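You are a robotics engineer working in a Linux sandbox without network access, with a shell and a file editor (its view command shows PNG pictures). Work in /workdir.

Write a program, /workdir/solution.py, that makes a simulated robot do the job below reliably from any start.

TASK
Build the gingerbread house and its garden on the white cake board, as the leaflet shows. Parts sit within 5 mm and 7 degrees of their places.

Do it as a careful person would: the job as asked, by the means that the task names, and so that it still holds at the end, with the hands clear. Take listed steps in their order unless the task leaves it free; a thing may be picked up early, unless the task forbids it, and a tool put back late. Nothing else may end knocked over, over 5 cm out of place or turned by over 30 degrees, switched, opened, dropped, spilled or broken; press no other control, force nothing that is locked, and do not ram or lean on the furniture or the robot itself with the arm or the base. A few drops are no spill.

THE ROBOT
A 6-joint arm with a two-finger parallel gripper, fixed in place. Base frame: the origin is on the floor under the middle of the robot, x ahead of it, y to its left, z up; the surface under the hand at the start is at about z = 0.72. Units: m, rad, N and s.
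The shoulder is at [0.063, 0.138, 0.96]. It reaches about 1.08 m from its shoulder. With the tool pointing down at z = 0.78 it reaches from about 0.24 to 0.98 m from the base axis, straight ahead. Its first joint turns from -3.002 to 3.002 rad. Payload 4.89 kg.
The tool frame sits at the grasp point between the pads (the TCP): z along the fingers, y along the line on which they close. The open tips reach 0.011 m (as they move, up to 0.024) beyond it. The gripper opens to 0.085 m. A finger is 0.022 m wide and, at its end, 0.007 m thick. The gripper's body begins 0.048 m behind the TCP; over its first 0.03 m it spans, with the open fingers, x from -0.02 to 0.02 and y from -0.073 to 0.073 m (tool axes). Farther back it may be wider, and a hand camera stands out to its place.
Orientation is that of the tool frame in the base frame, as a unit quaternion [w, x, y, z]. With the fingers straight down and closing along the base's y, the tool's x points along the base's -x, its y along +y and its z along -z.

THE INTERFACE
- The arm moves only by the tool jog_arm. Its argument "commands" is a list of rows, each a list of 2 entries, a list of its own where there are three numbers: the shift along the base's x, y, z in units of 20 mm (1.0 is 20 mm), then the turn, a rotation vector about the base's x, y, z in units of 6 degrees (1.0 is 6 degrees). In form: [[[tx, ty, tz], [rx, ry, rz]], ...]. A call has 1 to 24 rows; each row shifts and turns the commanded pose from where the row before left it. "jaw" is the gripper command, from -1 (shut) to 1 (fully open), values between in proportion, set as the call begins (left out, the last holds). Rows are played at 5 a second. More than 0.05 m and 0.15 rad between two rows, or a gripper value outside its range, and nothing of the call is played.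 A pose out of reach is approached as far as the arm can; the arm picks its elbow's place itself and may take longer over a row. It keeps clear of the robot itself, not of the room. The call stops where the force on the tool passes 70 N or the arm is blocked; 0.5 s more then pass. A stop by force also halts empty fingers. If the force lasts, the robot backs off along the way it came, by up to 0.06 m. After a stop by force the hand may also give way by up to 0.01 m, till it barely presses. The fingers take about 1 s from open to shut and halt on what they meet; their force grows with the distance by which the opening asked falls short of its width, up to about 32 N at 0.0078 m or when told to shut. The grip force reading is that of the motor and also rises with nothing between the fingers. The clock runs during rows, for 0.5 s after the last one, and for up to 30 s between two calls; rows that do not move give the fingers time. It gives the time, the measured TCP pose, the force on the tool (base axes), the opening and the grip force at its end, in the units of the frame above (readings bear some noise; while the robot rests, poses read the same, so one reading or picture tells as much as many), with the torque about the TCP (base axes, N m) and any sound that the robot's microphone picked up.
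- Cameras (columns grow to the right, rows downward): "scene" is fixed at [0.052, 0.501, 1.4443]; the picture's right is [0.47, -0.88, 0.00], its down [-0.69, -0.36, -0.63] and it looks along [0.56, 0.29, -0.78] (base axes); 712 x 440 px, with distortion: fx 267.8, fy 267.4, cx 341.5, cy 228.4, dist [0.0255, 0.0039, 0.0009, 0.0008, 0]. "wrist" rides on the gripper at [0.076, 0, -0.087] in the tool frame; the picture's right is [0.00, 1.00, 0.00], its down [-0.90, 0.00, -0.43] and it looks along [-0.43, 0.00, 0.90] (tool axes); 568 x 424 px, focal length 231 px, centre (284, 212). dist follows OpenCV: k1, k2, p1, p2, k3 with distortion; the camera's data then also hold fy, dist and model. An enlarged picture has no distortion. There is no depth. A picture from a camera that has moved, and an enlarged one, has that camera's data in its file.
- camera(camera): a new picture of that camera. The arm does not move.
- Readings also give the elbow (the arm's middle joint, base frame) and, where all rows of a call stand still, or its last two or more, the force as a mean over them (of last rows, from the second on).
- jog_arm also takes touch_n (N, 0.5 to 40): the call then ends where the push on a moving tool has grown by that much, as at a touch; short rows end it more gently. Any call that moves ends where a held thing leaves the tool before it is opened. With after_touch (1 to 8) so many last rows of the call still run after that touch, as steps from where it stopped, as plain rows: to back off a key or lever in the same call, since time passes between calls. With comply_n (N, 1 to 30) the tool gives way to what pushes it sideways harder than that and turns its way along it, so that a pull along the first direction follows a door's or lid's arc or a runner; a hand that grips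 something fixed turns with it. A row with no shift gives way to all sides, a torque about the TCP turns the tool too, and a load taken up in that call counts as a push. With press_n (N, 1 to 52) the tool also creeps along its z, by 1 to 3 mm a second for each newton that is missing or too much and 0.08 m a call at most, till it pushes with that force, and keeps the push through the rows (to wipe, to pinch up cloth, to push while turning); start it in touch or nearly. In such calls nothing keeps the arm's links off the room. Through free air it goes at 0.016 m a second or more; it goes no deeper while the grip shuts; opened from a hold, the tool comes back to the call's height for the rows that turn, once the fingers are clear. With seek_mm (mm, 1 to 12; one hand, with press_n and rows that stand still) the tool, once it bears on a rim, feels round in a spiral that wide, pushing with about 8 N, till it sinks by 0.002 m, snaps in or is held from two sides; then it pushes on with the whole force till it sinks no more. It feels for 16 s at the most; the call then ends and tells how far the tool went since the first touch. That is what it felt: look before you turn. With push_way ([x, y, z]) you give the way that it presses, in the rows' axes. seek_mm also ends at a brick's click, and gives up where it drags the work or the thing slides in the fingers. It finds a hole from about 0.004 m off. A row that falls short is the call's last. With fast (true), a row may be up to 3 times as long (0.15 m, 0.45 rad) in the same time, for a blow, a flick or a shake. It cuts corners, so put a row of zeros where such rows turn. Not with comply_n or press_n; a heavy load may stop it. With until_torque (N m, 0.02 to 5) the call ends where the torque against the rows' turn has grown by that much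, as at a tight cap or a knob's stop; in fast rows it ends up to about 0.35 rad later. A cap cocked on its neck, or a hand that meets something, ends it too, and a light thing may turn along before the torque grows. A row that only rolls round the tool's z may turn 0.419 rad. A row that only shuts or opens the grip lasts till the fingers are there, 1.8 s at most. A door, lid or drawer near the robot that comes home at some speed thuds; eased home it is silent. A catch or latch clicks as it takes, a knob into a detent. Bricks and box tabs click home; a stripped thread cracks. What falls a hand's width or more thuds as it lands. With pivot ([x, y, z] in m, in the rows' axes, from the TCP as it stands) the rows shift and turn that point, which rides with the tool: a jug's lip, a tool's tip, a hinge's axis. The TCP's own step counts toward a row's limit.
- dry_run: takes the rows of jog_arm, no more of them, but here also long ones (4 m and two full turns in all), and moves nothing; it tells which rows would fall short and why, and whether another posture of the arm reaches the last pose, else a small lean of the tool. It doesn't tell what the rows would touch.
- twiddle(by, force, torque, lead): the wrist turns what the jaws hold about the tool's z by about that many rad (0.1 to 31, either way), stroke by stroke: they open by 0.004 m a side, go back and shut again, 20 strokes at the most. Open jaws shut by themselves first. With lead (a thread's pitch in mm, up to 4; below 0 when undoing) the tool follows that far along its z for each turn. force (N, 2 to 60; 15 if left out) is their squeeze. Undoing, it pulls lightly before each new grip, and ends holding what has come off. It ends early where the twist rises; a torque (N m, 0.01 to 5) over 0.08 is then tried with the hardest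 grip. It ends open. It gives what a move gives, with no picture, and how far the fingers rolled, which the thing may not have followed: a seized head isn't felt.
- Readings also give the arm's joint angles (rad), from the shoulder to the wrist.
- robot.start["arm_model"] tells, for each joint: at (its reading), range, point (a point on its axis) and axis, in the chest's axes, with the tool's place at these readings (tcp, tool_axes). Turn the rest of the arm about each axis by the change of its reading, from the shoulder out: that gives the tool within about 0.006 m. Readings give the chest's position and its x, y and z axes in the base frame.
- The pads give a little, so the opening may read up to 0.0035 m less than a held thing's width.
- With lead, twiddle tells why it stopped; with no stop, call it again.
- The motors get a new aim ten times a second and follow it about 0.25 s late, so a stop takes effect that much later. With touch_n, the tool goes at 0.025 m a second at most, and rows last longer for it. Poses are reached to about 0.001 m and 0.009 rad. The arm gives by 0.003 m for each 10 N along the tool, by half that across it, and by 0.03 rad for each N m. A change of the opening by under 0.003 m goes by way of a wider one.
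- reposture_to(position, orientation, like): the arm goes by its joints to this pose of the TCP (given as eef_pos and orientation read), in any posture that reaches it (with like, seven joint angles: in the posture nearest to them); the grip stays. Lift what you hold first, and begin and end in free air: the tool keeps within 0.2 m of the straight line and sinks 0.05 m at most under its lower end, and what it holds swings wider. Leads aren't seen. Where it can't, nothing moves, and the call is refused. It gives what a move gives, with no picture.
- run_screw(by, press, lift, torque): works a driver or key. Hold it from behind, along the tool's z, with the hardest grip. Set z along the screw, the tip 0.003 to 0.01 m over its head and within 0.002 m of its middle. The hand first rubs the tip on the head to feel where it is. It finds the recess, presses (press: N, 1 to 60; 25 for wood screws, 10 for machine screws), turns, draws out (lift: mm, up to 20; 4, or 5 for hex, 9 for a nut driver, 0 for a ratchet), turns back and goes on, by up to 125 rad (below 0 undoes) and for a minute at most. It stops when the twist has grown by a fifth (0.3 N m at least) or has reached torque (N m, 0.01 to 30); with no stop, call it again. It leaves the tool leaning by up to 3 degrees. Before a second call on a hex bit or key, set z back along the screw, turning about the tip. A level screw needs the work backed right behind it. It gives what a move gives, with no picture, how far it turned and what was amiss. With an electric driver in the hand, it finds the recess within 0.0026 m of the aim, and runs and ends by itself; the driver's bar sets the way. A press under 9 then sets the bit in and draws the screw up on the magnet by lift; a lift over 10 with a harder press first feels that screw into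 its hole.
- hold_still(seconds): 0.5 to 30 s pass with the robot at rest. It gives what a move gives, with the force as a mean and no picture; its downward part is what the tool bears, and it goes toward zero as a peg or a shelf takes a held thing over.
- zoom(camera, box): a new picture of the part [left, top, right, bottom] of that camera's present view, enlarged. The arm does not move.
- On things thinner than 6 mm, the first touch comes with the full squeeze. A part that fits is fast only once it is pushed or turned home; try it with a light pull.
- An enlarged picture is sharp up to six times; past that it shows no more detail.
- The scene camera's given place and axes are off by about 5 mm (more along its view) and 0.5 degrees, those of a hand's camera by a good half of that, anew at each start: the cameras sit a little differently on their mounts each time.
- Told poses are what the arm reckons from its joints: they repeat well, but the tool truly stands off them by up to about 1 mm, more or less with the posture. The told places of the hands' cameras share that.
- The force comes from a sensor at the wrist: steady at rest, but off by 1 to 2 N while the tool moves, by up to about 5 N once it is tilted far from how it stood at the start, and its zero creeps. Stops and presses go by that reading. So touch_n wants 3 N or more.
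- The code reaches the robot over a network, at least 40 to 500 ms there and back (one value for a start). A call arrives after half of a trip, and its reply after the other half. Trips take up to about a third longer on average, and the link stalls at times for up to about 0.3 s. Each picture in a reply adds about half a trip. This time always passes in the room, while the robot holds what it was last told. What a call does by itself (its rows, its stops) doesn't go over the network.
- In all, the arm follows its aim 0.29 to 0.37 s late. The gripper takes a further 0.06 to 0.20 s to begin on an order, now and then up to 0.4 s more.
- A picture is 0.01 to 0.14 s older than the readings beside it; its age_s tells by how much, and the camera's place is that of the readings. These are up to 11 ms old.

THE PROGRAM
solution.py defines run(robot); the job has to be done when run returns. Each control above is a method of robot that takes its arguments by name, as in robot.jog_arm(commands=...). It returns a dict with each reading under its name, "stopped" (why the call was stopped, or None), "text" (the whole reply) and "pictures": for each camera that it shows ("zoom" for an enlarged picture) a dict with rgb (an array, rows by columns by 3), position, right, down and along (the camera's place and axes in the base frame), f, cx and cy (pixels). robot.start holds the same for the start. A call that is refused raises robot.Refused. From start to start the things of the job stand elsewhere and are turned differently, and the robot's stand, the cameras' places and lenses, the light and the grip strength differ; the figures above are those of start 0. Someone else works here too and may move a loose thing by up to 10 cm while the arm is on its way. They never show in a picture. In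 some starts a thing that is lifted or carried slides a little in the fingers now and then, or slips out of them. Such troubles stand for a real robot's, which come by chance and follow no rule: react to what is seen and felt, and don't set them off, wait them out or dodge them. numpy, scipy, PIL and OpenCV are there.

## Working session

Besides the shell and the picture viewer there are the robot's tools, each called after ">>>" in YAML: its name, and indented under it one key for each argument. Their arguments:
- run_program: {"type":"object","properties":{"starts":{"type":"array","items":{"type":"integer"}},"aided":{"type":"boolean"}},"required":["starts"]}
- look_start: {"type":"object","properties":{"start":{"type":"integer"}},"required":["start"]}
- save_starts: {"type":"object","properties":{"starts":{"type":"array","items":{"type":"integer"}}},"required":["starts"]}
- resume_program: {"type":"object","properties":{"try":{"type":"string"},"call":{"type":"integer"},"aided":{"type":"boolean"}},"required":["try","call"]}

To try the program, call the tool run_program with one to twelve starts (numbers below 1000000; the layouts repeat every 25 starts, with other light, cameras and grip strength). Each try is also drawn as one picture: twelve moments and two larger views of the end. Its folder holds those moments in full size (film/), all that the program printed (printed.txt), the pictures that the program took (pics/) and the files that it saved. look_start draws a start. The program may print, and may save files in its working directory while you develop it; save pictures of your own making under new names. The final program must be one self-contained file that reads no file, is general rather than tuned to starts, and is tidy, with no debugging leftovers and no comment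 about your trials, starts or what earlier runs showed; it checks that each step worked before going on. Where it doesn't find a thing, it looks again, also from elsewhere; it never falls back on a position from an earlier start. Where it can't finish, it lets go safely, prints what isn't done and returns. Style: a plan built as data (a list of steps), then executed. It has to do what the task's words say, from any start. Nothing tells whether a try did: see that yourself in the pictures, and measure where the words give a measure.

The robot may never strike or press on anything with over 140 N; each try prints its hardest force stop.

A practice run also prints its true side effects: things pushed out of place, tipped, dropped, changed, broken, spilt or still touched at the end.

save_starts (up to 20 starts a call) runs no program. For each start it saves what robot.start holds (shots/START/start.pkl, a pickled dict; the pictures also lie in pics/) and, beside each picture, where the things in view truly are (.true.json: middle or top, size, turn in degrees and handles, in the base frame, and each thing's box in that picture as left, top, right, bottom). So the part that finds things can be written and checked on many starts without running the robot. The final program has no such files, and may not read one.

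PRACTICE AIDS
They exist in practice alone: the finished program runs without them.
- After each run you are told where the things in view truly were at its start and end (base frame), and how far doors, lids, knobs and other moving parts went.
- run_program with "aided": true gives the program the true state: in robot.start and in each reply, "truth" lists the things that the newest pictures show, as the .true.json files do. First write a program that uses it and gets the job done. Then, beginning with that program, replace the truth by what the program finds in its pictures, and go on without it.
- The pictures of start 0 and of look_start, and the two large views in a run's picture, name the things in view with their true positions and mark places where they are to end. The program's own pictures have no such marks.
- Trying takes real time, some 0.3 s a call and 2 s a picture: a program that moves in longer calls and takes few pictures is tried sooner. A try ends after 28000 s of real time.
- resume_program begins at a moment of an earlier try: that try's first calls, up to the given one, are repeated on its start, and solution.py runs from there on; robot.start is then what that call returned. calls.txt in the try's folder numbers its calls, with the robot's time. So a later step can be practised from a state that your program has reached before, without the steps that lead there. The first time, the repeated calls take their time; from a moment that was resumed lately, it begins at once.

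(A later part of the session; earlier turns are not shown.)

```bash
cd /workdir; cat src/f_find.py
```

```text
# ---------------------------------------------------------------- searching pictures for things

class Field:
    """How strongly pictures show a colour at the points over a level patch of the table."""

    def __init__(self, views, colour, patch, half, step, hidden=None, ground=None):
        self.step, self.layers, self.slices = step, {}, {}
        self.unknown = {"pale": 0.5, "white": 0.5, "dark": 0.1}.get(colour, 0.2)
        self.size = tuple(int(2 * length / step) + 1 for length in half)
        self.corner = patch @ shift(-half[0], -half[1], 0)
        self.images = {}
        for view in views:
            scale = view.scale(view.on_plane(view.size / 2, patch[2, 3]))
            weight = 1 - (hidden[view] if hidden else view.hand).astype(np.float32)
            image = np.dstack([view.shows(colour, scale) * weight, weight]) * np.float32(scale * MM)
            self.images[view] = cv2.GaussianBlur(image, (0, 0), max(0.4 * step * scale, 0.3))
        cells = np.stack(np.meshgrid(*map(np.arange, self.size), [0]), -1)[:, :, 0]
        self.places = carry(self.corner, cells * step)
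        self.floors = np.round(ground(self.places) / step).astype(int) if ground else np.zeros(cells.shape[:2], int)

    def slice(self, height):
        if height not in self.slices:
            total = np.zeros(self.size[::-1] + (2,), np.float32)
            for view, image in self.images.items():
                local = inverse(view.pose) @ self.corner
                lens = np.array([[view.f, 0, view.centre[0] - 0.5], [0, view.f, view.centre[1] - 0.5], [0, 0, 1]])
                plane = np.c_[local[:3, :2] * self.step, local[:3, 3] + local[:3, 2] * height * self.step]
                total += cv2.warpPerspective(image, lens @ plane, self.size, flags=cv2.INTER_LINEAR | cv2.WARP_INVERSE_MAP)
            self.slices[height] = (total[..., 0] + 0.05 * self.unknown) / (total[..., 1] + 0.05)
        return self.slices[height]

    def layer(self, height):
        """The values so many steps above the ground."""
        if height not in self.layers:
            self.layers[height] = sum(self.slice(height + floor) * (self.floors == floor)
                                      for floor in np.unique(self.floors)).astype(np.float32)
        return self.layers[height]

    def scan(self, inside, outside, yaws, count=1, allowed=True, apart=0.012):
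        """The best level poses for a pattern of points that should show the colour and points that should not."""
        points = np.vstack([inside, outside])
        weights = np.r_[np.full(len(inside), 1 / len(inside)), np.full(len(outside), -1 / len(outside))]
        pad = int(np.linalg.norm(points[:, :2], axis=1).max() / self.step) + 2
        heights = np.round(points[:, 2] / self.step).astype(int)
        layers = {k: np.pad(self.layer(k), pad, constant_values=self.unknown) for k in set(heights)}
        wide, deep = self.size
        best, best_yaw = np.full((deep, wide), -1, np.float32), np.zeros((deep, wide), np.float32)
        for yaw in yaws:
            cells = np.round(carry(turn(0, 0, yaw), points)[:, :2] / self.step).astype(int) + pad
            total = np.zeros((deep, wide), np.float32)
            for (i, j), k, weight in zip(cells, heights, weights):
                cv2.scaleAdd(layers[k][j:j + deep, i:i + wide], weight, total, total)
            best_yaw[total > best] = yaw
            best = np.maximum(best, total)
        best = np.where(allowed, best, -1).astype(np.float32)
        rows, columns = np.nonzero(best == cv2.dilate(best, np.ones((2 * int(apart / self.step) + 1,) * 2, np.uint8)))
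        peaks = [(rows[k], columns[k]) for k in np.argsort(-best[rows, columns])[:count]]
        return [(best[j, i], self.corner @ shift(*self.step * np.array([i, j, self.floors[j, i]])) @ turn(0, 0, best_yaw[j, i]))
                for j, i in peaks]


def along(outline, gap, z=0.0):
    """Points all round an outline (mm), in metres."""
    sides = zip(outline, np.roll(outline, -1, 0))
    points = np.vstack([np.linspace(a, b, int(np.linalg.norm(b - a) / gap) + 1, endpoint=False) for a, b in sides])
    return np.c_[points, np.full(len(points), z)] * MM


def patch_at(point, z):
    return shift(point[0], point[1], z)


def find_board(views, near, span, yaws, hidden=None):
    """The cake board by the pattern of its slots, within span of a point of its top; or None."""
    field = Field(views, "dark", patch_at(near, near[2]), (span + 0.17, span + 0.17), 3 * MM, hidden)
    slots = np.vstack([along(inset(slot, 3.3), 12) for slot in SLOTS])
    plain = np.vstack([along(inset(slot, -6), 16) for slot in SLOTS] + [along(inset(BOARD_EDGE, 8), 30)])
    plain = plain[cKDTree(slots).query(plain)[0] > 8 * MM]
    allowed = np.linalg.norm(field.places - near, axis=2) < span
    fits = [fit_board(pose, views, slack_of(5, (1, 1, 3)), (3, 3, 1.5, 0.7), hidden)
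            for score, pose in field.scan(scattered(slots, 50), scattered(plain, 70), yaws, 3, allowed) if score > 0.15]
    return max((found for found in fits if found.good(0.55, 40)), key=lambda found: found.count, default=None)


def white_of(board, views):
    spots = carry(board, along(inset(BOARD_EDGE, 9), 10))
    tints = [tint_of(view.read(cv2.blur(view.rgb, (5, 5)), view.project(spots)[None])[0][
                         view.at(view.hand, view.project(spots)) == 0]) for view in views]
    return np.median(np.vstack(tints), axis=0)


def calibrate(lens, sightings):
    """Sets the camera's seat so that all views agree on the board; returns its pose. sightings: view -> board's pose."""
    marks = [m for view, pose in sightings.items() for m in board_marks(view, pose, 2.5, view.hand)]
    first, units = next(iter(sightings.values())), slack_of(3, 0.3)

    def misfits(steps):
        lens.seat = nudged(np.eye(4), steps[:6] * units)
        board = nudged(first, steps[6:] * units)
        return np.concatenate([0.15 * m.weights * m.errors(board) for m in marks] + [0.3 * steps[:6], steps[9:11]])

    steps = least_squares(misfits, np.zeros(12)).x
    steps = least_squares(misfits, steps, loss="soft_l1", f_scale=0.1).x
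    misfits(steps)
    return nudged(first, steps[6:] * units)


def find_tray(shape, scene, views, hidden):
    """A parts board by its outline and by the dark grooves between its rails; or None."""
    patch = patch_at(scene.board[:3, 3], scene.top + TRAY_THICK)
    grooves = down_the_middle(GROOVES[shape], 12) + RAIL_HIGH / 2 * UP
    ridges = np.vstack([grooves + (0, side, 0) for side in (-8 * MM, 8 * MM)]) + RAIL_HIGH / 2 * UP
    yaws = [quarter * np.pi / 2 + lean * DEG for quarter in range(4) for lean in (-2, 0, 2)]
    best, most = None, 0.03
    for colour in ("mat",) if shape is MAT else ("white", "pale"):
        field = Field(views, colour, patch, (0.7, 0.7), 6 * MM, hidden)
        free = (np.linalg.norm(field.places - patch[:3, 3], axis=2) < 0.5) & (scene.ground(field.places) == 0)
        for _, pose in field.scan(*(along(inset(TRAY_EDGE, by), 20) for by in (7, -8)), np.arange(0, np.pi, 3 * DEG), 4, free, 0.05):
            dark = Field(views, "dark", pose, (0.23, 0.23), 2 * MM, hidden)
            away = np.linalg.norm(dark.places - pose[:3, 3], axis=2)
            for score, pose in [peak for span in (0.012, 0.09) for peak in dark.scan(grooves, ridges, yaws, 1, away < span)]:
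                found = fit_shape(shape, pose, views, slack_of((10, 10, 0.3), (0.1, 0.1, 3)), (14, 8, 4, 2), hidden)
                if found.good(0.35, 60) and score * found.share > most:
                    best, most = Thing(shape, found.pose), score * found.share
    return best


def landmarks(first, second):
    """The points in space at which two views show the same mark."""
    sift, found = cv2.SIFT_create(contrastThreshold=0.02), []
    for view in (first, second):
        grey = np.clip(view.rgb.mean(2) * 110 / np.median(view.rgb[view.hand == 0]), 0, 255).astype(np.uint8)
        found.append(sift.detectAndCompute(grey, 1 - view.hand))
    pairs = cv2.BFMatcher(crossCheck=True).match(found[0][1], found[1][1])
    pixels = np.array([(found[0][0][pair.queryIdx].pt, found[1][0][pair.trainIdx].pt) for pair in pairs]) + 0.25
    a, b = first.rays(pixels[:, 0]), second.rays(pixels[:, 1])
    between, normal = second.pose[:3, 3] - first.pose[:3, 3], np.cross(a, b)
    depth = (np.cross(between, b) * normal).sum(1) / (normal ** 2).sum(1)
    return (first.pose[:3, 3] + depth[:, None] * a)[(abs(unit(normal) @ between) < 3 * MM) & (depth > 0)]


def find_leaflet(scene, views):
    """The leaflet by its print: the only marks that lie in a leaning plane behind the cake board."""
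    patch = patch_at(scene.board[:3, 3], scene.top) @ turn(0, 0, heading(scene.board[:3, 3] - AXIS) - np.pi / 2)
    points = carry(inverse(patch), np.vstack([landmarks(*pair) for pair in combinations(views, 2)]))
    points = points[(abs(points - (0, 0.35, 0.15)) < (0.5, 0.3, 0.13)).all(1)]
    best, on_it = None, points[:0]
    for yaw in np.arange(-45, 45) * DEG:
        plane = turn(0, 0, yaw) @ turn(-LEAFLET_LEAN, 0, 0)
        depths = points @ plane[:3, 1]
        for near in abs(depths[:, None] - depths[::4]).T < 5 * MM:
            if near.sum() > len(on_it):
                best, on_it = plane, points[near]
    if len(on_it) < 25:
        return None
    local = carry(inverse(best), on_it)
    depth = local[:, 1].mean() + 2 * MM
    across = np.sort(local[:, 0])
    counts = np.searchsorted(across, across + 0.41) - np.arange(len(across))
    middle = (across[counts.argmax()] + across[counts.argmax() + counts.max() - 1]) / 2
    return Thing(LEAFLET, patch @ best @ shift(middle, depth, depth * np.tan(LEAFLET_LEAN)))


def find_wall(scene, views, hidden):
    """Where the table top ends beyond the pink board, as a pose whose x points into the wall."""
    mat = scene.furniture[MAT].pose
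    outward = heading(mat[:3, 3] - scene.board[:3, 3])
    yaw = min((heading(mat[:3, 0]) + k * np.pi / 2 for k in range(4)), key=lambda angle: abs(wrapped(angle - outward)))
    patch = patch_at(mat[:3, 3], scene.top) @ turn(0, 0, yaw)
    field = Field(views, "pale", patch @ shift(0.4, 0, 0), (0.3, 0.3), 4 * MM, hidden)
    beyond = np.array([(x, y, 0) for x in (0.005, 0.012, 0.02) for y in np.linspace(-0.16, 0.16, 17)])
    ahead = carry(inverse(patch), field.places)
    score, pose = field.scan(beyond, beyond * (-1, 1, 1), np.arange(-6, 7) * DEG, 1, (ahead[..., 0] > 0.15) & (abs(ahead[..., 1]) < 0.005))[0]
    return pose if score > 0.04 else None


@lru_cache(maxsize=None)
def pattern(shape, rest):
    """The colour that a resting shape shows from above, points on that part of it, and points in the air round it."""
    pose = resting(shape, RESTS[shape][rest][0])
    solid = int(shape is CHIMNEY and rest == 0)
    cloud = carry(pose, shape.clouds[solid])
    body = cloud.mean(0) + 0.85 * (cloud - cloud.mean(0))
    planes = ConvexHull(carry(pose, shape.solids[solid].points)).equations
    box = np.stack(np.meshgrid(*[np.arange(a - 0.016, b + 0.017, 3 * MM) for a, b in zip(body.min(0), body.max(0))]), -1)
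    box = box.reshape(-1, 3)
    outside = (box @ planes[:, :3].T + planes[:, 3]).max(1)
    abreast = (box[:, 2] > max(cloud[:, 2].min(), 0)) & (box[:, 2] < body[:, 2].max() + (1 if solid else 8) * MM)
    count = 20 if shape.radius < 0.015 or shape is LOLLIPOP else 40
    return shape.solids[solid].colour, scattered(body, count), scattered(box[abreast & (abs(outside - 6 * MM) < 2 * MM)], count)


def with_stick(pose, views, hidden):
    """A lollipop's pose with its ball fitted, and turned to where the pictures show its stick."""
    def marker(view, trial, reach):
        return outline_marks(view, LOLLIPOP.solids[:1], trial, reach, hidden[view])

    about = frame(origin=carry(pose, LOLLIPOP.body))
    ball = carry(fit(pose, views, marker, slack_of(5, 0.01), np.array([5, 2.5, 1]) * MM, about).pose, LOLLIPOP.body)
    ways = np.array([np.cos(rise) * level(bearing) + np.sin(rise) * UP for rise in np.arange(-32, 21, 4) * DEG
                     for bearing in np.arange(0, 360, 3) * DEG])
    points = ball + ways[:, None] * np.linspace(16, 58, 15)[:, None] * MM
    total, seen = 0, 0
    for view in views:
        width, pixels = view.scale(ball) * MM, view.project(points)
        logs = np.log(cv2.GaussianBlur(view.rgb, (0, 0), max(width, 0.5)) + 5)
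        aside = unit(pixels[:, -1:] - pixels[:, :1])[..., ::-1] * [-1, 1] * 5.5 * width
        ridge = np.minimum(*[(view.read(logs, pixels) - view.read(logs, pixels + k * aside))[..., 1:].mean(-1) for k in (-1, 1)])
        shown = (view.at(hidden[view], pixels) == 0) & (np.linalg.norm(pixels - view.project(ball), axis=-1) > 14 * width)
        total, seen = total + (np.clip(ridge, -0.1, 0.3) * shown).sum(1), seen + shown.sum(1)
    return frame(origin=ball) @ swing(UP, -ways[(total / (seen + 10)).argmax()]) @ shift(*-LOLLIPOP.body)


def floor_under(scene, thing):
    """The height below which a standing part is hidden by the rails or the slot that it stands in."""
    ground = scene.ground(thing.middle)
    if ground > TRAY_THICK:
        return scene.top + ground + (MM if thing.upright else -0.01)
    return scene.top + ground + RAIL_HIGH + 3 * MM if thing.standing else -np.inf


def fill_of(shape, pose, views, hidden, floor):
    """How much of a shape's body shows in its colour at a pose, from 0 to 1."""
    body = carry(pose, shape.body + 0.8 * (shape.flesh - shape.body))
    fills = [np.zeros(0)]
    for view in views:
        pixels = view.project(body[body[:, 2] > floor])
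        pixels = pixels[view.at(view.silhouette(shape.solids[1:], pose, hidden[view] & COVERED), pixels) == 0]
        if len(pixels):
            colours = view.read(cv2.blur(view.rgb, (3, 3)), pixels[None])[0]
            fills.append(softly(view.lens.kinship(colours, shape.colour) + 0.05, 0.04))
    fills = np.concatenate(fills)
    return min(fills.sum() / (len(fills) + 2) / (0.7 if shape.flat or shape is ROOF else 0.85), 1)


def refit(scene, thing, views, slack, reaches, hidden=None, guesses=()):
    """The best fit of a thing's outline to pictures, begun at its pose and at the guesses.

    The slack of an upright thing goes by its own axes.
    """
    shape, floor, favour = thing.shape, floor_under(scene, thing), 0.1 * thing.standing
    hidden = hidden or {view: scene.hidden(view, thing) for view in views}
    about = frame(thing.pose[:3, :3] if thing.upright else None, thing.middle)
    starts = [(thing.pose, reaches[-2:])] * bool(len(guesses)) + [(pose, reaches) for pose in (thing.pose, *guesses)]
    fits = [fit_shape(shape, pose, views, slack, each, hidden, floor, about) for pose, each in starts]
    for found in fits:
        found.fill = fill_of(shape, found.pose, views, hidden, floor)
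    bonuses = [favour * (pose is thing.pose) for pose, _ in starts]
    return max(zip(fits, bonuses), key=lambda pair: pair[0].merit + 0.01 * pair[0].fill + pair[1])[0]


def end_for_end(thing):
    """The pose in which a chimney or a gumdrop would fill the same room the other way round."""
    if thing.shape is CHIMNEY or thing.shape in GUMDROPS.values():
        return [pivoted(thing.pose, thing.shape.middle, turn(0, np.pi, 0))]
    return []


def other_poses(thing):
    """Poses that a thing may have come to, and to which a fit from its own would not find the way."""
    pose, half = thing.pose, thing.shape.half_base
    if thing.standing and thing.state == "placed":
        return ([pivoted(pose, (end * half, 0, 0), turn(0, end * rise * MM / (2 * half), 0))
                 for end in (-1, 1) for rise in (7, 14)] + [moved(pose, rise * MM * UP) for rise in (7, 14, 26)])
    if thing.standing:
        return [pose @ turn(lean * DEG, 0, 0) for lean in (-9, 9)]
    return end_for_end(thing)


SLIDES = np.stack(np.meshgrid(np.arange(-3, 3.1, 0.3) * MM, np.arange(-6, 15, 0.3) * MM, np.arange(-12, 12.1, 0.3) * DEG), -1)
SLIDES = SLIDES.reshape(-1, 3).astype(np.float32)       # along the pads, out of the fingers, and round between them


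def corners_in_sight(outline, eye):
    """Which corners of a biscuit's outline (x, z) an eye in its plane can see."""
    contour, shares = (outline / MM).astype(np.float32), np.linspace(0.02, 0.7, 60)[:, None]
    return np.array([all(cv2.pointPolygonTest(contour, tuple(point / MM), False) < 0
                         for point in corner + shares * (eye - corner)) for corner in outline])


def edge_steps(view, colour, pixels, scale, covered):
    """For every half row of a strip through those pixels: how surely the colour begins there, how surely it ends,
    how surely there is a crease, and how much of another colour the strip has had up to there."""
    rows, pixels = np.arange(0, view.size[1], 0.5), pixels[pixels[:, 1].argsort()]
    columns = np.interp(rows, pixels[:, 1], pixels[:, 0]) + np.linspace(-1, 1, 9)[:, None] * MM * scale
    strip = np.stack(np.broadcast_arrays(columns, rows), -1)
    profile = view.read(view.rgb, strip).mean(0)
    smooth = gaussian_filter1d(profile, 1.6, axis=0)
    slope, light = np.linalg.norm(gaussian_filter1d(profile, 1.6, axis=0, order=1), axis=1), smooth.mean(1)
    steps = slope / (maximum_filter1d(slope, 7) + 1e-9) * np.clip((slope - 0.5) / (light + 25) / 0.012, 0, 1)
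    leeway, border = 2 * int(MM * scale) + 1, abs(rows - rows.mean()) > rows.mean() - 4
    unseen = maximum_filter1d(view.at(covered, strip[4]), 3 * leeway) > 0
    usual = np.percentile(light[(rows > pixels[0, 1]) & (rows < pixels[-1, 1]) | border], 65)
    kin = np.maximum(softly(view.lens.kinship(smooth, colour) + 0.02, 0.04), np.clip(2 - 4 * light / usual, 0, 1))
    begins, ends = (steps * (0.3 + 0.7 * np.roll(kin, -inward)) * (1 - 0.6 * np.roll(kin, inward)) for inward in (5, -5))
    foreign = (kin < 0.4) & (light > 1.15 * usual) & ~unseen
    return [np.select([border, unseen], [0.25, 0.6], maximum_filter1d(each, width))
            for each, width in ((begins, 1), (ends, leeway), (steps, leeway))] + [np.cumsum(foreign)]


def slide_of(thing, view, about, hidden, bumped):
    """How a biscuit has slid and turned between the pads, by where its corners show along its edge."""
    outline = thing.shape.solids[0].points.reshape(4, -1, 3)[1] * (1, 0, 1)
    seen = corners_in_sight(outline[:, ::2], carry(inverse(thing.pose), view.pose[:3, 3])[::2])
    pixels = view.project(carry(thing.pose, outline[seen]))
    begins, ends, crease, foreign = edge_steps(view, thing.shape.colour, pixels, view.scale(thing.middle), hidden & ~view.hand)
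    x, y, z = carry(inverse(about) @ thing.pose, outline).T.astype(np.float32)[..., None]
    cos, sin = np.cos(SLIDES[:, 2]), np.sin(SLIDES[:, 2])
    x, z = x * cos + z * sin + SLIDES[:, 0], z * cos - x * sin + SLIDES[:, 1]
    down, depth = (a * x + b * y + c * z + d for a, b, c, d in (inverse(view.pose) @ about)[1:3].astype(np.float32))
    rows = np.clip(2 * (view.centre[1] + view.f * down / depth) + 0.5, 4, len(ends) - 5).astype(int)
    top, bottom, between = rows.min(0), rows.max(0), rows[seen][pixels[:, 1].argsort()[1:-1]]
    score = begins[top] + ends[bottom] + 0.7 * crease[between].sum(0) / max(len(between), 1) ** 0.7
    score -= 0.3 * np.log1p(foreign[bottom - 4] - foreign[top + 4])
    score -= 0.1 * np.log1p((SLIDES / (0.8 * MM, 2 * MM, (2 if bumped else 0.5) * DEG)) ** 2).sum(1)
    still = (abs(SLIDES) < (1.6 * MM, 0.4 * MM, 0.4 * DEG)).all(1)
    along, out, angle = SLIDES[score.argmax()] * (score.max() > score[still].max() + (0.3 if bumped else 0.55))
    return shift(along, 0, out) @ turn(0, angle, 0)


def fit_held(scene, thing, pinch, view, doubt):
    """A fit of the thing in the fingers; the doubt is "fresh" after the grasp, "bumped" after a touch, or "slight"."""
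    shape, hidden, play = thing.shape, {view: scene.hidden(view, thing)}, pinch.play
    about = frame(view.tool[:3, :3], carry(thing.pose, pinch.spots.mean(0)))

    def fitted(shifts, turns, reaches, change=np.eye(4)):
        start = about @ change @ inverse(about) @ thing.pose
        return fit_shape(shape, start, [view], slack_of(shifts, turns), reaches, hidden, about=about)

    if shape.flat:
        slide = slide_of(thing, view, about, hidden[view], doubt == "bumped")
        if doubt == "fresh":
            return fitted((2, 1, 0.4), (0.15, 0.15, 1), (2, 1, 0.4), slide)
        return fitted((0.7, 0.4, 0.3), (0.1, 0.1, 0.4), (2, 1, 0.4), slide)
    if doubt == "slight":
        found = fitted((0.7, 0.4, 0.3), (play / 2, 1, play / 2), (2, 1, 0.4))
        if found.good(0.7, 8):
            return found
    if shape is LOLLIPOP:
        aside = unit(np.cross([0, 1, 0], about[:3, :3].T @ thing.pose[:3, 2]))
        fits = [fitted((1, 0.6, 1), play, (5, 3, 1.5, 0.5), turn(0, pitch * DEG, 0) @ turn(*aside * yaw * DEG))
                for pitch in (0, -10, 10, -22, 22, -36, 36) for yaw in (0, -12, 12)]
        return max(fits, key=lambda found: 2 * found.count - found.sought + 3 * (found is fits[0]))
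    return fitted((2, 0.6, 2), (play, 4, play), (8, 6, 4, 2, 1, 0.4))


def candidates(scene, shape, views, patch, half, step, count):
    """Things of a shape that the pictures may show over a patch, each with its merit."""
    hidden = {view: scene.hidden(view) for view in views}
    fields = {colour: Field(views, colour, patch, half, step, hidden, scene.ground)
              for colour in {pattern(shape, rest)[0] for rest in range(len(RESTS[shape]))}}
    for rest, (tipped, period) in enumerate(RESTS[shape]):
        colour, inside, outside = pattern(shape, rest)
        field, apart = fields[colour], max(0.012, 0.4 * shape.radius)
        yaws = np.arange(0, period, (7.5 if shape.radius > 0.03 else 15) * DEG) if period and shape is not LOLLIPOP else [0]
        peaks = field.scan(inside, outside, yaws, count, apart=apart)
        for tray in (tray for tray in GROOVES if tray in scene.furniture and shape.flat and rest == 0):
            local = inverse(patch) @ scene.furniture[tray].pose
            grooves = cKDTree(carry(patch @ local, down_the_middle(GROOVES[tray], 3))[:, :2])
            peaks += field.scan(inside, outside, [heading(local[:3, 0])], count, grooves.query(field.places[..., :2])[0] < 5 * MM, apart)
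        for score, place in peaks:
            thing = Thing(shape, place @ resting(shape, tipped))
            near = [view for view in views if view.holds(thing.middle)]
            if score > 0.1 and near:
                if shape is LOLLIPOP:
                    thing.pose = with_stick(thing.pose, near, hidden)
                slack = slack_of((5, 5, 3), (1, 1, 12) if thing.standing else (3, 3, 12))
                found = refit(scene, thing, near, slack, (5, 4, 2, 1, 0.6), hidden, end_for_end(thing) * bool(rest))
                yield found.merit, Thing(shape, found.pose)


def search(scene, views, patch, half, step, least):
    """Adds to the scene those of its missing parts that the pictures surely show over a patch.

    Returns the points at which they may show others, the likeliest first.
    """
    finds = []
    for sure in (0.75, least):
        finds = sorted((find for shape in KIT if scene.missing(shape)
                        for find in candidates(scene, shape, views, patch, half, step, 2 * scene.missing(shape) + 2)),
                       key=lambda find: -find[0] - 2 * find[1].shape.radius)
        for merit, thing in finds:
            if merit > sure and scene.admits(thing):
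                scene.parts.append(thing)
    return [thing.middle for merit, thing in finds if merit > 0.3 and scene.admits(thing)]
```

```bash
cd /workdir; cat src/h_grasp.py src/j_job.py
```

```text
# ---------------------------------------------------------------- choosing grasps

@dataclass(eq=False)
class Pinch:
    """Where the pads may bear on a part (mm)."""
    spots: list             # points midway between the pads that they should cover
    ways: list              # the directions along which they may close
    width: float
    shut: float             # the opening asked for: a light grip, as biscuits snap, but one that the fingers are sure of
    open: float             # the opening to come and go with
    floor: float = -99      # the fingertips stay above this height of the part
    play: float = 0.7       # degrees by which the part may sit askew between the pads
    cost: float = 0

    def __post_init__(self):
        self.spots, self.floor = np.array(self.spots, float) * MM, self.floor * MM
        self.width, self.shut, self.open = self.width * MM, self.shut * MM, self.open * MM
        self.axes = [frame(np.column_stack([np.cross(way, down), way, down])) @ turn(0, angle, 0)
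                     for way in self.ways for down in [unit(np.cross(way, np.cross(way, UP)))]
                     for angle in np.arange(-180, 180, 10) * DEG]


ACROSS_X, ACROSS_Y = ([level(angle), -level(angle)] for angle in (0, np.pi / 2))
CORNERWISE = [level(angle * DEG) for angle in (40, 140, 220, 320)]
ALL_ROUND = [level(angle) for angle in np.arange(0, 360, 15) * DEG]


def by_the_faces(shape, depth):
    low = shape.high / MM - depth
    return Pinch([(x, 0, low + z) for x in (-6, 0, 6) for z in (3, 8, 13)], ACROSS_Y, 6, 4.55, 12)


PINCHES = {
    GABLE: [by_the_faces(GABLE, 40)], WALL: [by_the_faces(WALL, 22)], FENCE: [by_the_faces(FENCE, 20)],
    FOOT: [by_the_faces(FOOT, 30)], TIP: [by_the_faces(TIP, 18)],
    ROOF: [Pinch([(0, 0, z) for z in range(10, 17)], ALL_ROUND, 17.6, 15, 30, floor=7.5, play=2)],
    CHIMNEY: [Pinch([(x, 0, z) for x in (-5, 0, 5) for z in (22, 27, 32)], ACROSS_Y, 22.4, 20.2, 34),
              Pinch([(0, y, z) for y in (-3, 0, 3) for z in (22, 27, 32)], ACROSS_X, 33.9, 31.7, 46, cost=0.3),
              Pinch([(0, 0, z) for z in (22, 27, 32)], CORNERWISE, 40.2, 37.7, 52, play=6, cost=4)],
    LOLLIPOP: [Pinch(np.vstack([np.eye(3), -np.eye(3)]) * 2.5 + BALL_AT * UP, ALL_ROUND, 21.8, 19, 28.5, play=4)],
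    **{shape: [Pinch([(0, 0, z) for z in range(7, 13)], ALL_ROUND, 17.6, 15, 28, play=2)] for shape in GUMDROPS.values()},
}


@dataclass
class Transfer:
    """A way to take a part from where it is to a goal."""
    pinch: Pinch
    hold: np.ndarray        # the tool's pose in the part's frame
    goal: np.ndarray        # the part's pose at the end
    cost: float


AWKWARD = 3.3       # the cost of a transfer above which a stop on the way is considered
PAD_PLACES = np.array([(aside, 0, depth) for aside in np.arange(-9, 10, 1.5) for depth in np.arange(0, 17, 0.75)]) * MM


def pads_on(pinch, axes, poses, obstacles):
    """The hold with those axes that covers the spots best, the fingertips staying free at all of the part's poses."""
    reach, middle = tip_reach(pinch.width), pinch.spots.mean(0)
    spots = (pinch.spots - middle) @ axes[:3, :3] - PAD_PLACES[:, None]
    cover = np.clip(np.minimum(11 * MM - abs(spots[..., 0]), -spots[..., 2]) / (2.5 * MM), 0, 1).mean(1)
    costs = 4 * (1 - cover) + 12 * abs(PAD_PLACES[:, 0]) + 8 * PAD_PLACES[:, 2]
    tips = np.array([(x * 11 * MM, side * y, 0) for x in (-1, 0, 1) for side in (-1, 1)
                     for y in (pinch.width / 2, pinch.open / 2 + 7 * MM)])
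    tips = middle + (PAD_PLACES[:, None] + tips) @ axes[:3, :3].T
    gaps = np.min([obstacles.gaps(carry(pose, tips).reshape(-1, 3), 0.01).reshape(len(tips), -1).min(1) for pose in poses], 0)
    costs = costs + 150 * np.maximum(3 * MM - gaps, 0) + 2 * (gaps < 1.3 * MM)
    costs[(gaps < 0.5 * MM) | (tips[..., 2].min(1) < pinch.floor) | (cover < 0.5)] = np.inf
    best = costs.argmin()
    return frame(axes[:3, :3], middle + axes[:3, :3] @ (PAD_PLACES[best] - reach * UP)), costs[best]


def stand_off(shape, transfer):
    """How far the tool draws back along its z to have the fingertips well clear of the part."""
    corners = carry(inverse(transfer.hold), shape.cloud)
    between = corners[(abs(corners[:, 0]) < 0.02) & (abs(corners[:, 1]) < transfer.pinch.open / 2 + 0.015)]
    return tip_reach(transfer.pinch.width) - between[:, 2].min() + 0.012


def strain(tool):
    """A cost for leaning the tool and for coming near the arm's limits; inf out of reach."""
    lean = angle_between(tool[:3, 2], -UP)
    joints = joints_for(tool) if lean < 72 * DEG else None
    if joints is None:
        return np.inf
    margin = np.minimum(joints - JOINT_RANGE[:, 0], JOINT_RANGE[:, 1] - joints)
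    return (lean / (45 * DEG)) ** 2 + 8 * max(lean - 48 * DEG, 0) + 3 * np.maximum(0.35 - margin, 0).sum() + 0.04 * abs(joints[5])


def remembered(method):
    """For a planner's questions about a pinch and a pose of the tool, which come up again and again."""
    def answer(self, pinch, tool, *more):
        key = (method, pinch, *np.round(tool[:3].ravel(), 4))
        if key not in self.answers:
            self.answers[key] = method(self, pinch, tool, *more)
        return self.answers[key]
    return answer


class Planner:
    """Finds ways to take one part from pose to pose among the other things."""

    def __init__(self, scene, thing):
        self.scene, self.shape, self.obstacles, self.answers = scene, thing.shape, Obstacles(scene, thing), {}
        self.surface = cKDTree(thing.shape.cloud)

    @remembered
    def toll(self, pinch, tool):
        cost = strain(tool)
        return cost if cost == np.inf else cost + 200 * max(-self.obstacles.room(tool, pinch.open), 0)

    @remembered
    def possible(self, pinch, tool, axes, pose, lift):
        """Whether the pinch can be made so on the part at that pose, the other end of the way left aside."""
        hold, cost = pads_on(pinch, axes, (pose,), self.obstacles)
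        return cost < np.inf and self.room(Transfer(pinch, hold, pose, 0), pose, lift) > 0

    def room(self, transfer, pose, lift):
        """The least gap round the hand as it comes to the part at a pose, and as it lifts it."""
        pinch, hold, balls = transfer.pinch, transfer.hold, hand_balls(transfer.pinch.open)
        way, tool = [hold] + line(hold, hold @ shift(0, 0, -stand_off(self.shape, transfer)), 0.012), pose @ hold
        return min([(self.surface.query(carry(hold, balls[:, :3]))[0] - balls[:, 3]).min()]
                   + [self.obstacles.room(pose @ step, pinch.open) for step in way]
                   + [self.obstacles.room(step, pinch.width) for step in line(tool, moved(tool, lift * UP), 0.015)])

    def ranked_grasps(self, start, goal):
        """The grasps (cost, pinch, axes, rough hold, goal as spun) that may serve at both ends, by a rough cost."""
        ends, options = [goal @ spin for spin in spins(self.shape)], []
        for pinch in PINCHES[self.shape]:
            for axes in pinch.axes:
                rough = frame(axes[:3, :3], pinch.spots.mean(0) - tip_reach(pinch.width) * axes[:3, 2])
                tool, blind = start @ rough, max(goal[2, :3] @ axes[:3, 0], 0)
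                if self.shape is LOLLIPOP and goal[2, 2] > 0.9 and blind > 0.1:      # the ball would hide the stick
                    continue
                if abs(tool[2, 1]) < 0.45 and self.toll(pinch, tool) < np.inf:
                    cost = self.toll(pinch, tool) + 6 * tool[2, 1] ** 2 + pinch.cost + 0.3 * blind
                    options += [(cost + self.toll(pinch, end @ rough), pinch, axes, rough, end) for end in ends]
        return sorted((option for option in options if option[0] < 12), key=lambda option: option[0])

    def best_transfer(self, start, goal, patience=40):
        """The cheapest way from start to goal in one grasp, or None."""
        obstacles, best = self.obstacles, None
        lifts = [obstacles.lift_to_clear(self.shape, pose) + 0.03 for pose in (start, goal)]
        for cost, pinch, axes, rough, end in self.ranked_grasps(start, goal):
            if patience <= 0 or best and cost >= best.cost:
                break
            ends = list(zip((start, end), lifts))
            if not all(self.possible(pinch, pose @ rough, axes, pose, lift) for pose, lift in ends):
                continue
            patience -= 2 if best else 1
            hold, fit_cost = pads_on(pinch, axes, (start, end), obstacles)
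            transfer = Transfer(pinch, hold, end, cost + fit_cost)
            rooms = [self.room(transfer, pose, lift) for pose, lift in ends] if fit_cost < np.inf else [0]
            if min(rooms) > 0.2 * MM:
                back = hold @ shift(0, 0, -stand_off(self.shape, transfer))
                for room, pose in zip(rooms, (start, end)):
                    transfer.cost += 100 * max(3 * MM - room, 0) + 1.5 * (room < 0.8 * MM)
                    transfer.cost += 30 * max(0.016 - obstacles.room(pose @ back, pinch.open), 0)
                transfer.cost += 3 * obstacles.masked(Thing(self.shape, end), carry(end @ hold, CAMERA[:3, 3]))
                best = transfer if best is None or transfer.cost < best.cost else best
        return best

    def parking_places(self, rest):
        """Poses in which the part could rest so on the pink board, with room all round; the handiest first."""
        if MAT not in self.scene.furniture:
            return []
        mat, (tipped, period), places = self.scene.furniture[MAT].pose, RESTS[self.shape][rest], []
        for yaw in np.arange(0, period, 45 * DEG) if period else [0]:
            lying = turn(0, 0, yaw) @ resting(self.shape, tipped)
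            points, options = carry(lying, self.shape.sketch[:50]), []
            for x, y in product(np.arange(-0.09, 0.091, 0.02), np.arange(-0.1, 0.061, 0.02)):
                gap = min(self.obstacles.tree.query(carry(mat, points + (x, y, 0)), distance_upper_bound=0.06)[0].min(), 0.06)
                if gap > 0.012 and (abs(points[:, :2] + (x, y)) < (0.125, 0.135)).all():
                    options.append((gap - 0.05 * np.hypot(x + 0.02, y + 0.03), mat @ shift(x, y, 0) @ lying))
            places += sorted(options, key=lambda option: -option[0])[:1]
        return [pose for _, pose in sorted(places, key=lambda place: -place[0])]

    def next_transfer(self, start, goal, stops=2):
        """The first transfer on a way to the goal with at most so many stops on the pink board; or None.

        Its cost is that of the worst transfer on the way; a stop is made only where going direct is awkward.
        """
        best = self.best_transfer(start, goal)
        for further in range(stops):
            for place in (place for rest in range(len(RESTS[self.shape])) for place in self.parking_places(rest)):
                if best and (best.cost < AWKWARD or further):
                    return best
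                first = self.best_transfer(start, place, 16)
                onward = first and self.next_transfer(squared(self.shape, first.goal), goal, further)
                if onward:
                    first.cost = max(first.cost - first.pinch.cost, onward.cost) + 0.6
                    best = first if best is None or first.cost < best.cost else best
        return best


# ---------------------------------------------------------------- the job

SECOND_TRIES = np.array([(0, 0), (0, 0), (0.8, 0.7), (-0.8, -0.7), (0.8, -0.7), (-0.8, 0.7)]) * MM


class Builder(Handler):
    """Carries out the steps."""

    def __init__(self, robot):
        super().__init__(robot)
        self.done, self.begun = {}, set()

    def goal_of(self, step):
        return (self.done[step.over].pose if step.over else self.scene.board) @ step.place

    def build(self, step):
        """Gets a part into the step's place; returns None, or why it could not."""
        why = "its part did not come to sit right"
        if not all(name in self.done for name in step.needs):
            return "what it rests on is not there"
        for _ in range(10):
            try:
                if self.attempt(step):
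                    return None
            except (Trouble, self.arm.robot.Refused) as trouble:
                why = str(trouble)
                with suppress(Trouble, self.arm.robot.Refused):
                    self.recover()
        return why

    def attempt(self, step):
        """Takes a part to the step's place, or to a stop on the way there; returns whether the step is done."""
        if step in self.begun and self.scene.missing(step.shape) and self.found_in_place(step):
            return True
        thing, transfer = self.choose(step)
        final = error_of(step.shape, transfer.goal, self.goal_of(step))[0] < MM
        self.take(thing, transfer)
        if final:
            self.begun.add(step)
            return self.check(step, self.insert(step, transfer.goal))
        self.park(transfer.goal)
        return False

    def found_in_place(self, step):
        """Whether a part that was lost from sight sits in the step's place after all."""
        self.scene.parts.append(Thing(step.shape, self.goal_of(step)))
        return self.check(step, self.scene.parts[-1])

    def choose(self, step):
        """A loose part for the step, freshly seen, and the way to take it."""
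        scene, goal = self.scene, self.goal_of(step)
        if not scene.loose(step.shape) and scene.missing(step.shape):
            self.hunt([], [step.shape])
        for thing in sorted(scene.loose(step.shape), key=lambda part: (
                np.linalg.norm(part.middle - goal[:3, 3]) > 0.1, np.linalg.norm(part.middle - AXIS))):
            found, _ = self.sight(thing, slack_of((4, 4, 1), (0.7, 0.7, 5) if thing.standing else 5), 0.6)
            if found.merit < 0.5:
                self.lose(thing)
                raise Trouble("its part was not where it had been")
            thing.pose = squared(step.shape, found.pose)
            transfer = Planner(scene, thing).next_transfer(thing.pose, goal)
            if transfer:
                return thing, transfer
        raise Trouble("no part for it can be found and reached")

    def squared_to(self, goal):
        """The goal as spun to suit the load, if the hand has room there."""
        goal = nearest_spin(self.load.shape, goal, self.held.pose)
        if Obstacles(self.scene).room(self.tool_for(goal), self.load.pinch.open) < -2 * MM:
            raise Trouble("its part sat askew in the fingers")
        return goal

    def park(self, goal):
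        """Sets the load down on the pink board."""
        load = self.load
        lift = Obstacles(self.scene).lift_to_clear(load.shape, goal)
        self.travel(self.tool_for(moved(goal, (lift + 0.018) * UP)), load.points)
        self.sight_load(goal, 0.05, "fresh")
        if not self.feel_in(self.squared_to(goal), lift + 3 * MM, 0.0):
            raise Trouble("its part could not be set down on the way")
        self.release()

    def insert(self, step, planned):
        """Brings the load into the step's place and lets go of it; returns the thing."""
        arm, load, long = self.arm, self.load, step.shape in (GABLE, WALL, FENCE)
        lift = Obstacles(self.scene).lift_to_clear(load.shape, planned)
        aside = self.vantage(moved(planned, (lift + 4 * MM) * UP)) if load.shape.flat else np.zeros(3)
        self.travel(self.tool_for(moved(planned, aside + (lift + 0.018) * UP)), load.points)
        goal = self.sight_goal(step, 0.09, "fresh")
        for count, nudge in enumerate(SECOND_TRIES if long else SECOND_TRIES[:2]):
            self.lower(moved(goal, aside + (lift + (4 if step.socket else 12) * MM) * UP), 4 * MM, 4)
            if step.socket or count:
                goal = self.sight_goal(step, 0.05, "bumped" if count else "slight")
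            if (self.tuck_in(moved(goal, nudge @ self.ways), lift) if long
                    else self.feel_in(goal, lift + 2 * MM * (not step.socket), step.socket)):
                return self.release()
            arm.go(moved(arm.aim, (lift + 8 * MM - self.height_over(goal)) * UP), 4 * MM)
        raise Trouble("its part would not go into its place")

    def sight_goal(self, step, radius, doubt):
        """Looks at the load and at its place in one picture, so that the camera's errors cancel; returns the goal."""
        view = self.sight_load(self.goal_of(step), radius, doubt)
        if not self.track_board(view, doubt != "slight"):
            view = self.arm.picture()
            found = self.sight_board(view, self.hidden(view))
            if found is None:
                raise Trouble("the cake board was not where it had been")
            far = np.linalg.norm(step_between(self.scene.board, found.pose) / slack_of(8, 3)) > 1
            self.scene.move_board(found.pose)
            if far:
                raise Trouble("the cake board had been moved")
            view = self.sight_load(self.goal_of(step), radius, "slight")
            self.track_board(view, True)
        if step.over:
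            foot = self.done[step.over]
            slack = slack_of((0.8, 0.8, 0.3), (0.2, 0.2, 1))
            found = refit(self.scene, foot, [view], slack, (2, 1, 0.4), self.hidden(view, foot))
            foot.pose = found.pose if found.good(0.5, 12) else foot.pose
        return self.squared_to(self.goal_of(step))

    def track_board(self, view, loosely):
        """Mends the cake board's pose from a view; returns False if it plainly is not where it was."""
        slack = slack_of((2, 2, 0.6), (0.1, 0.1, 0.7)) if loosely else slack_of((0.8, 0.8, 0.3), (0.1, 0.1, 0.3))
        found = fit_board(self.scene.board, [view], slack, (3, 1.5, 0.6) if loosely else (1.5, 0.6), self.hidden(view))
        if found.good(0.6, 8):
            self.scene.move_board(found.pose)
        return found.sought < 30 or found.share > 0.6

    def check(self, step, thing):
        """Looks whether a part sits in the step's place, and notes it."""
        thing.pose, thing.state = nearest_spin(step.shape, self.goal_of(step), thing.pose), "placed"
        found, view = self.sight(thing, slack_of((1, 0.8, 1), (0.7, 1.5, 0.7)) if thing.standing else slack_of(2, 3), 0.6)
        self.track_board(view, True)
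        if sits_right(step.shape, found.pose, self.goal_of(step)) if found.merit > 0.42 else found.fill > 0.85:
            self.done[step.name] = thing
            return True
        thing.state = "loose"
        self.done.pop(step.name, None)
        if found.merit > 0.42:
            thing.pose = found.pose
        else:
            self.lose(thing)
        return False


def run(robot):
    builder = Builder(robot)
    try:
        builder.survey()
    except Trouble as trouble:
        print(f"Nothing is built: {trouble}.")
        return
    faults = {step: builder.build(step) for step in PLAN}
    for step, why in faults.items():
        if why:
            print(f"Not done: {step.name} ({why}).")
    if not any(faults.values()):
        print("The house and its garden are built.")
```

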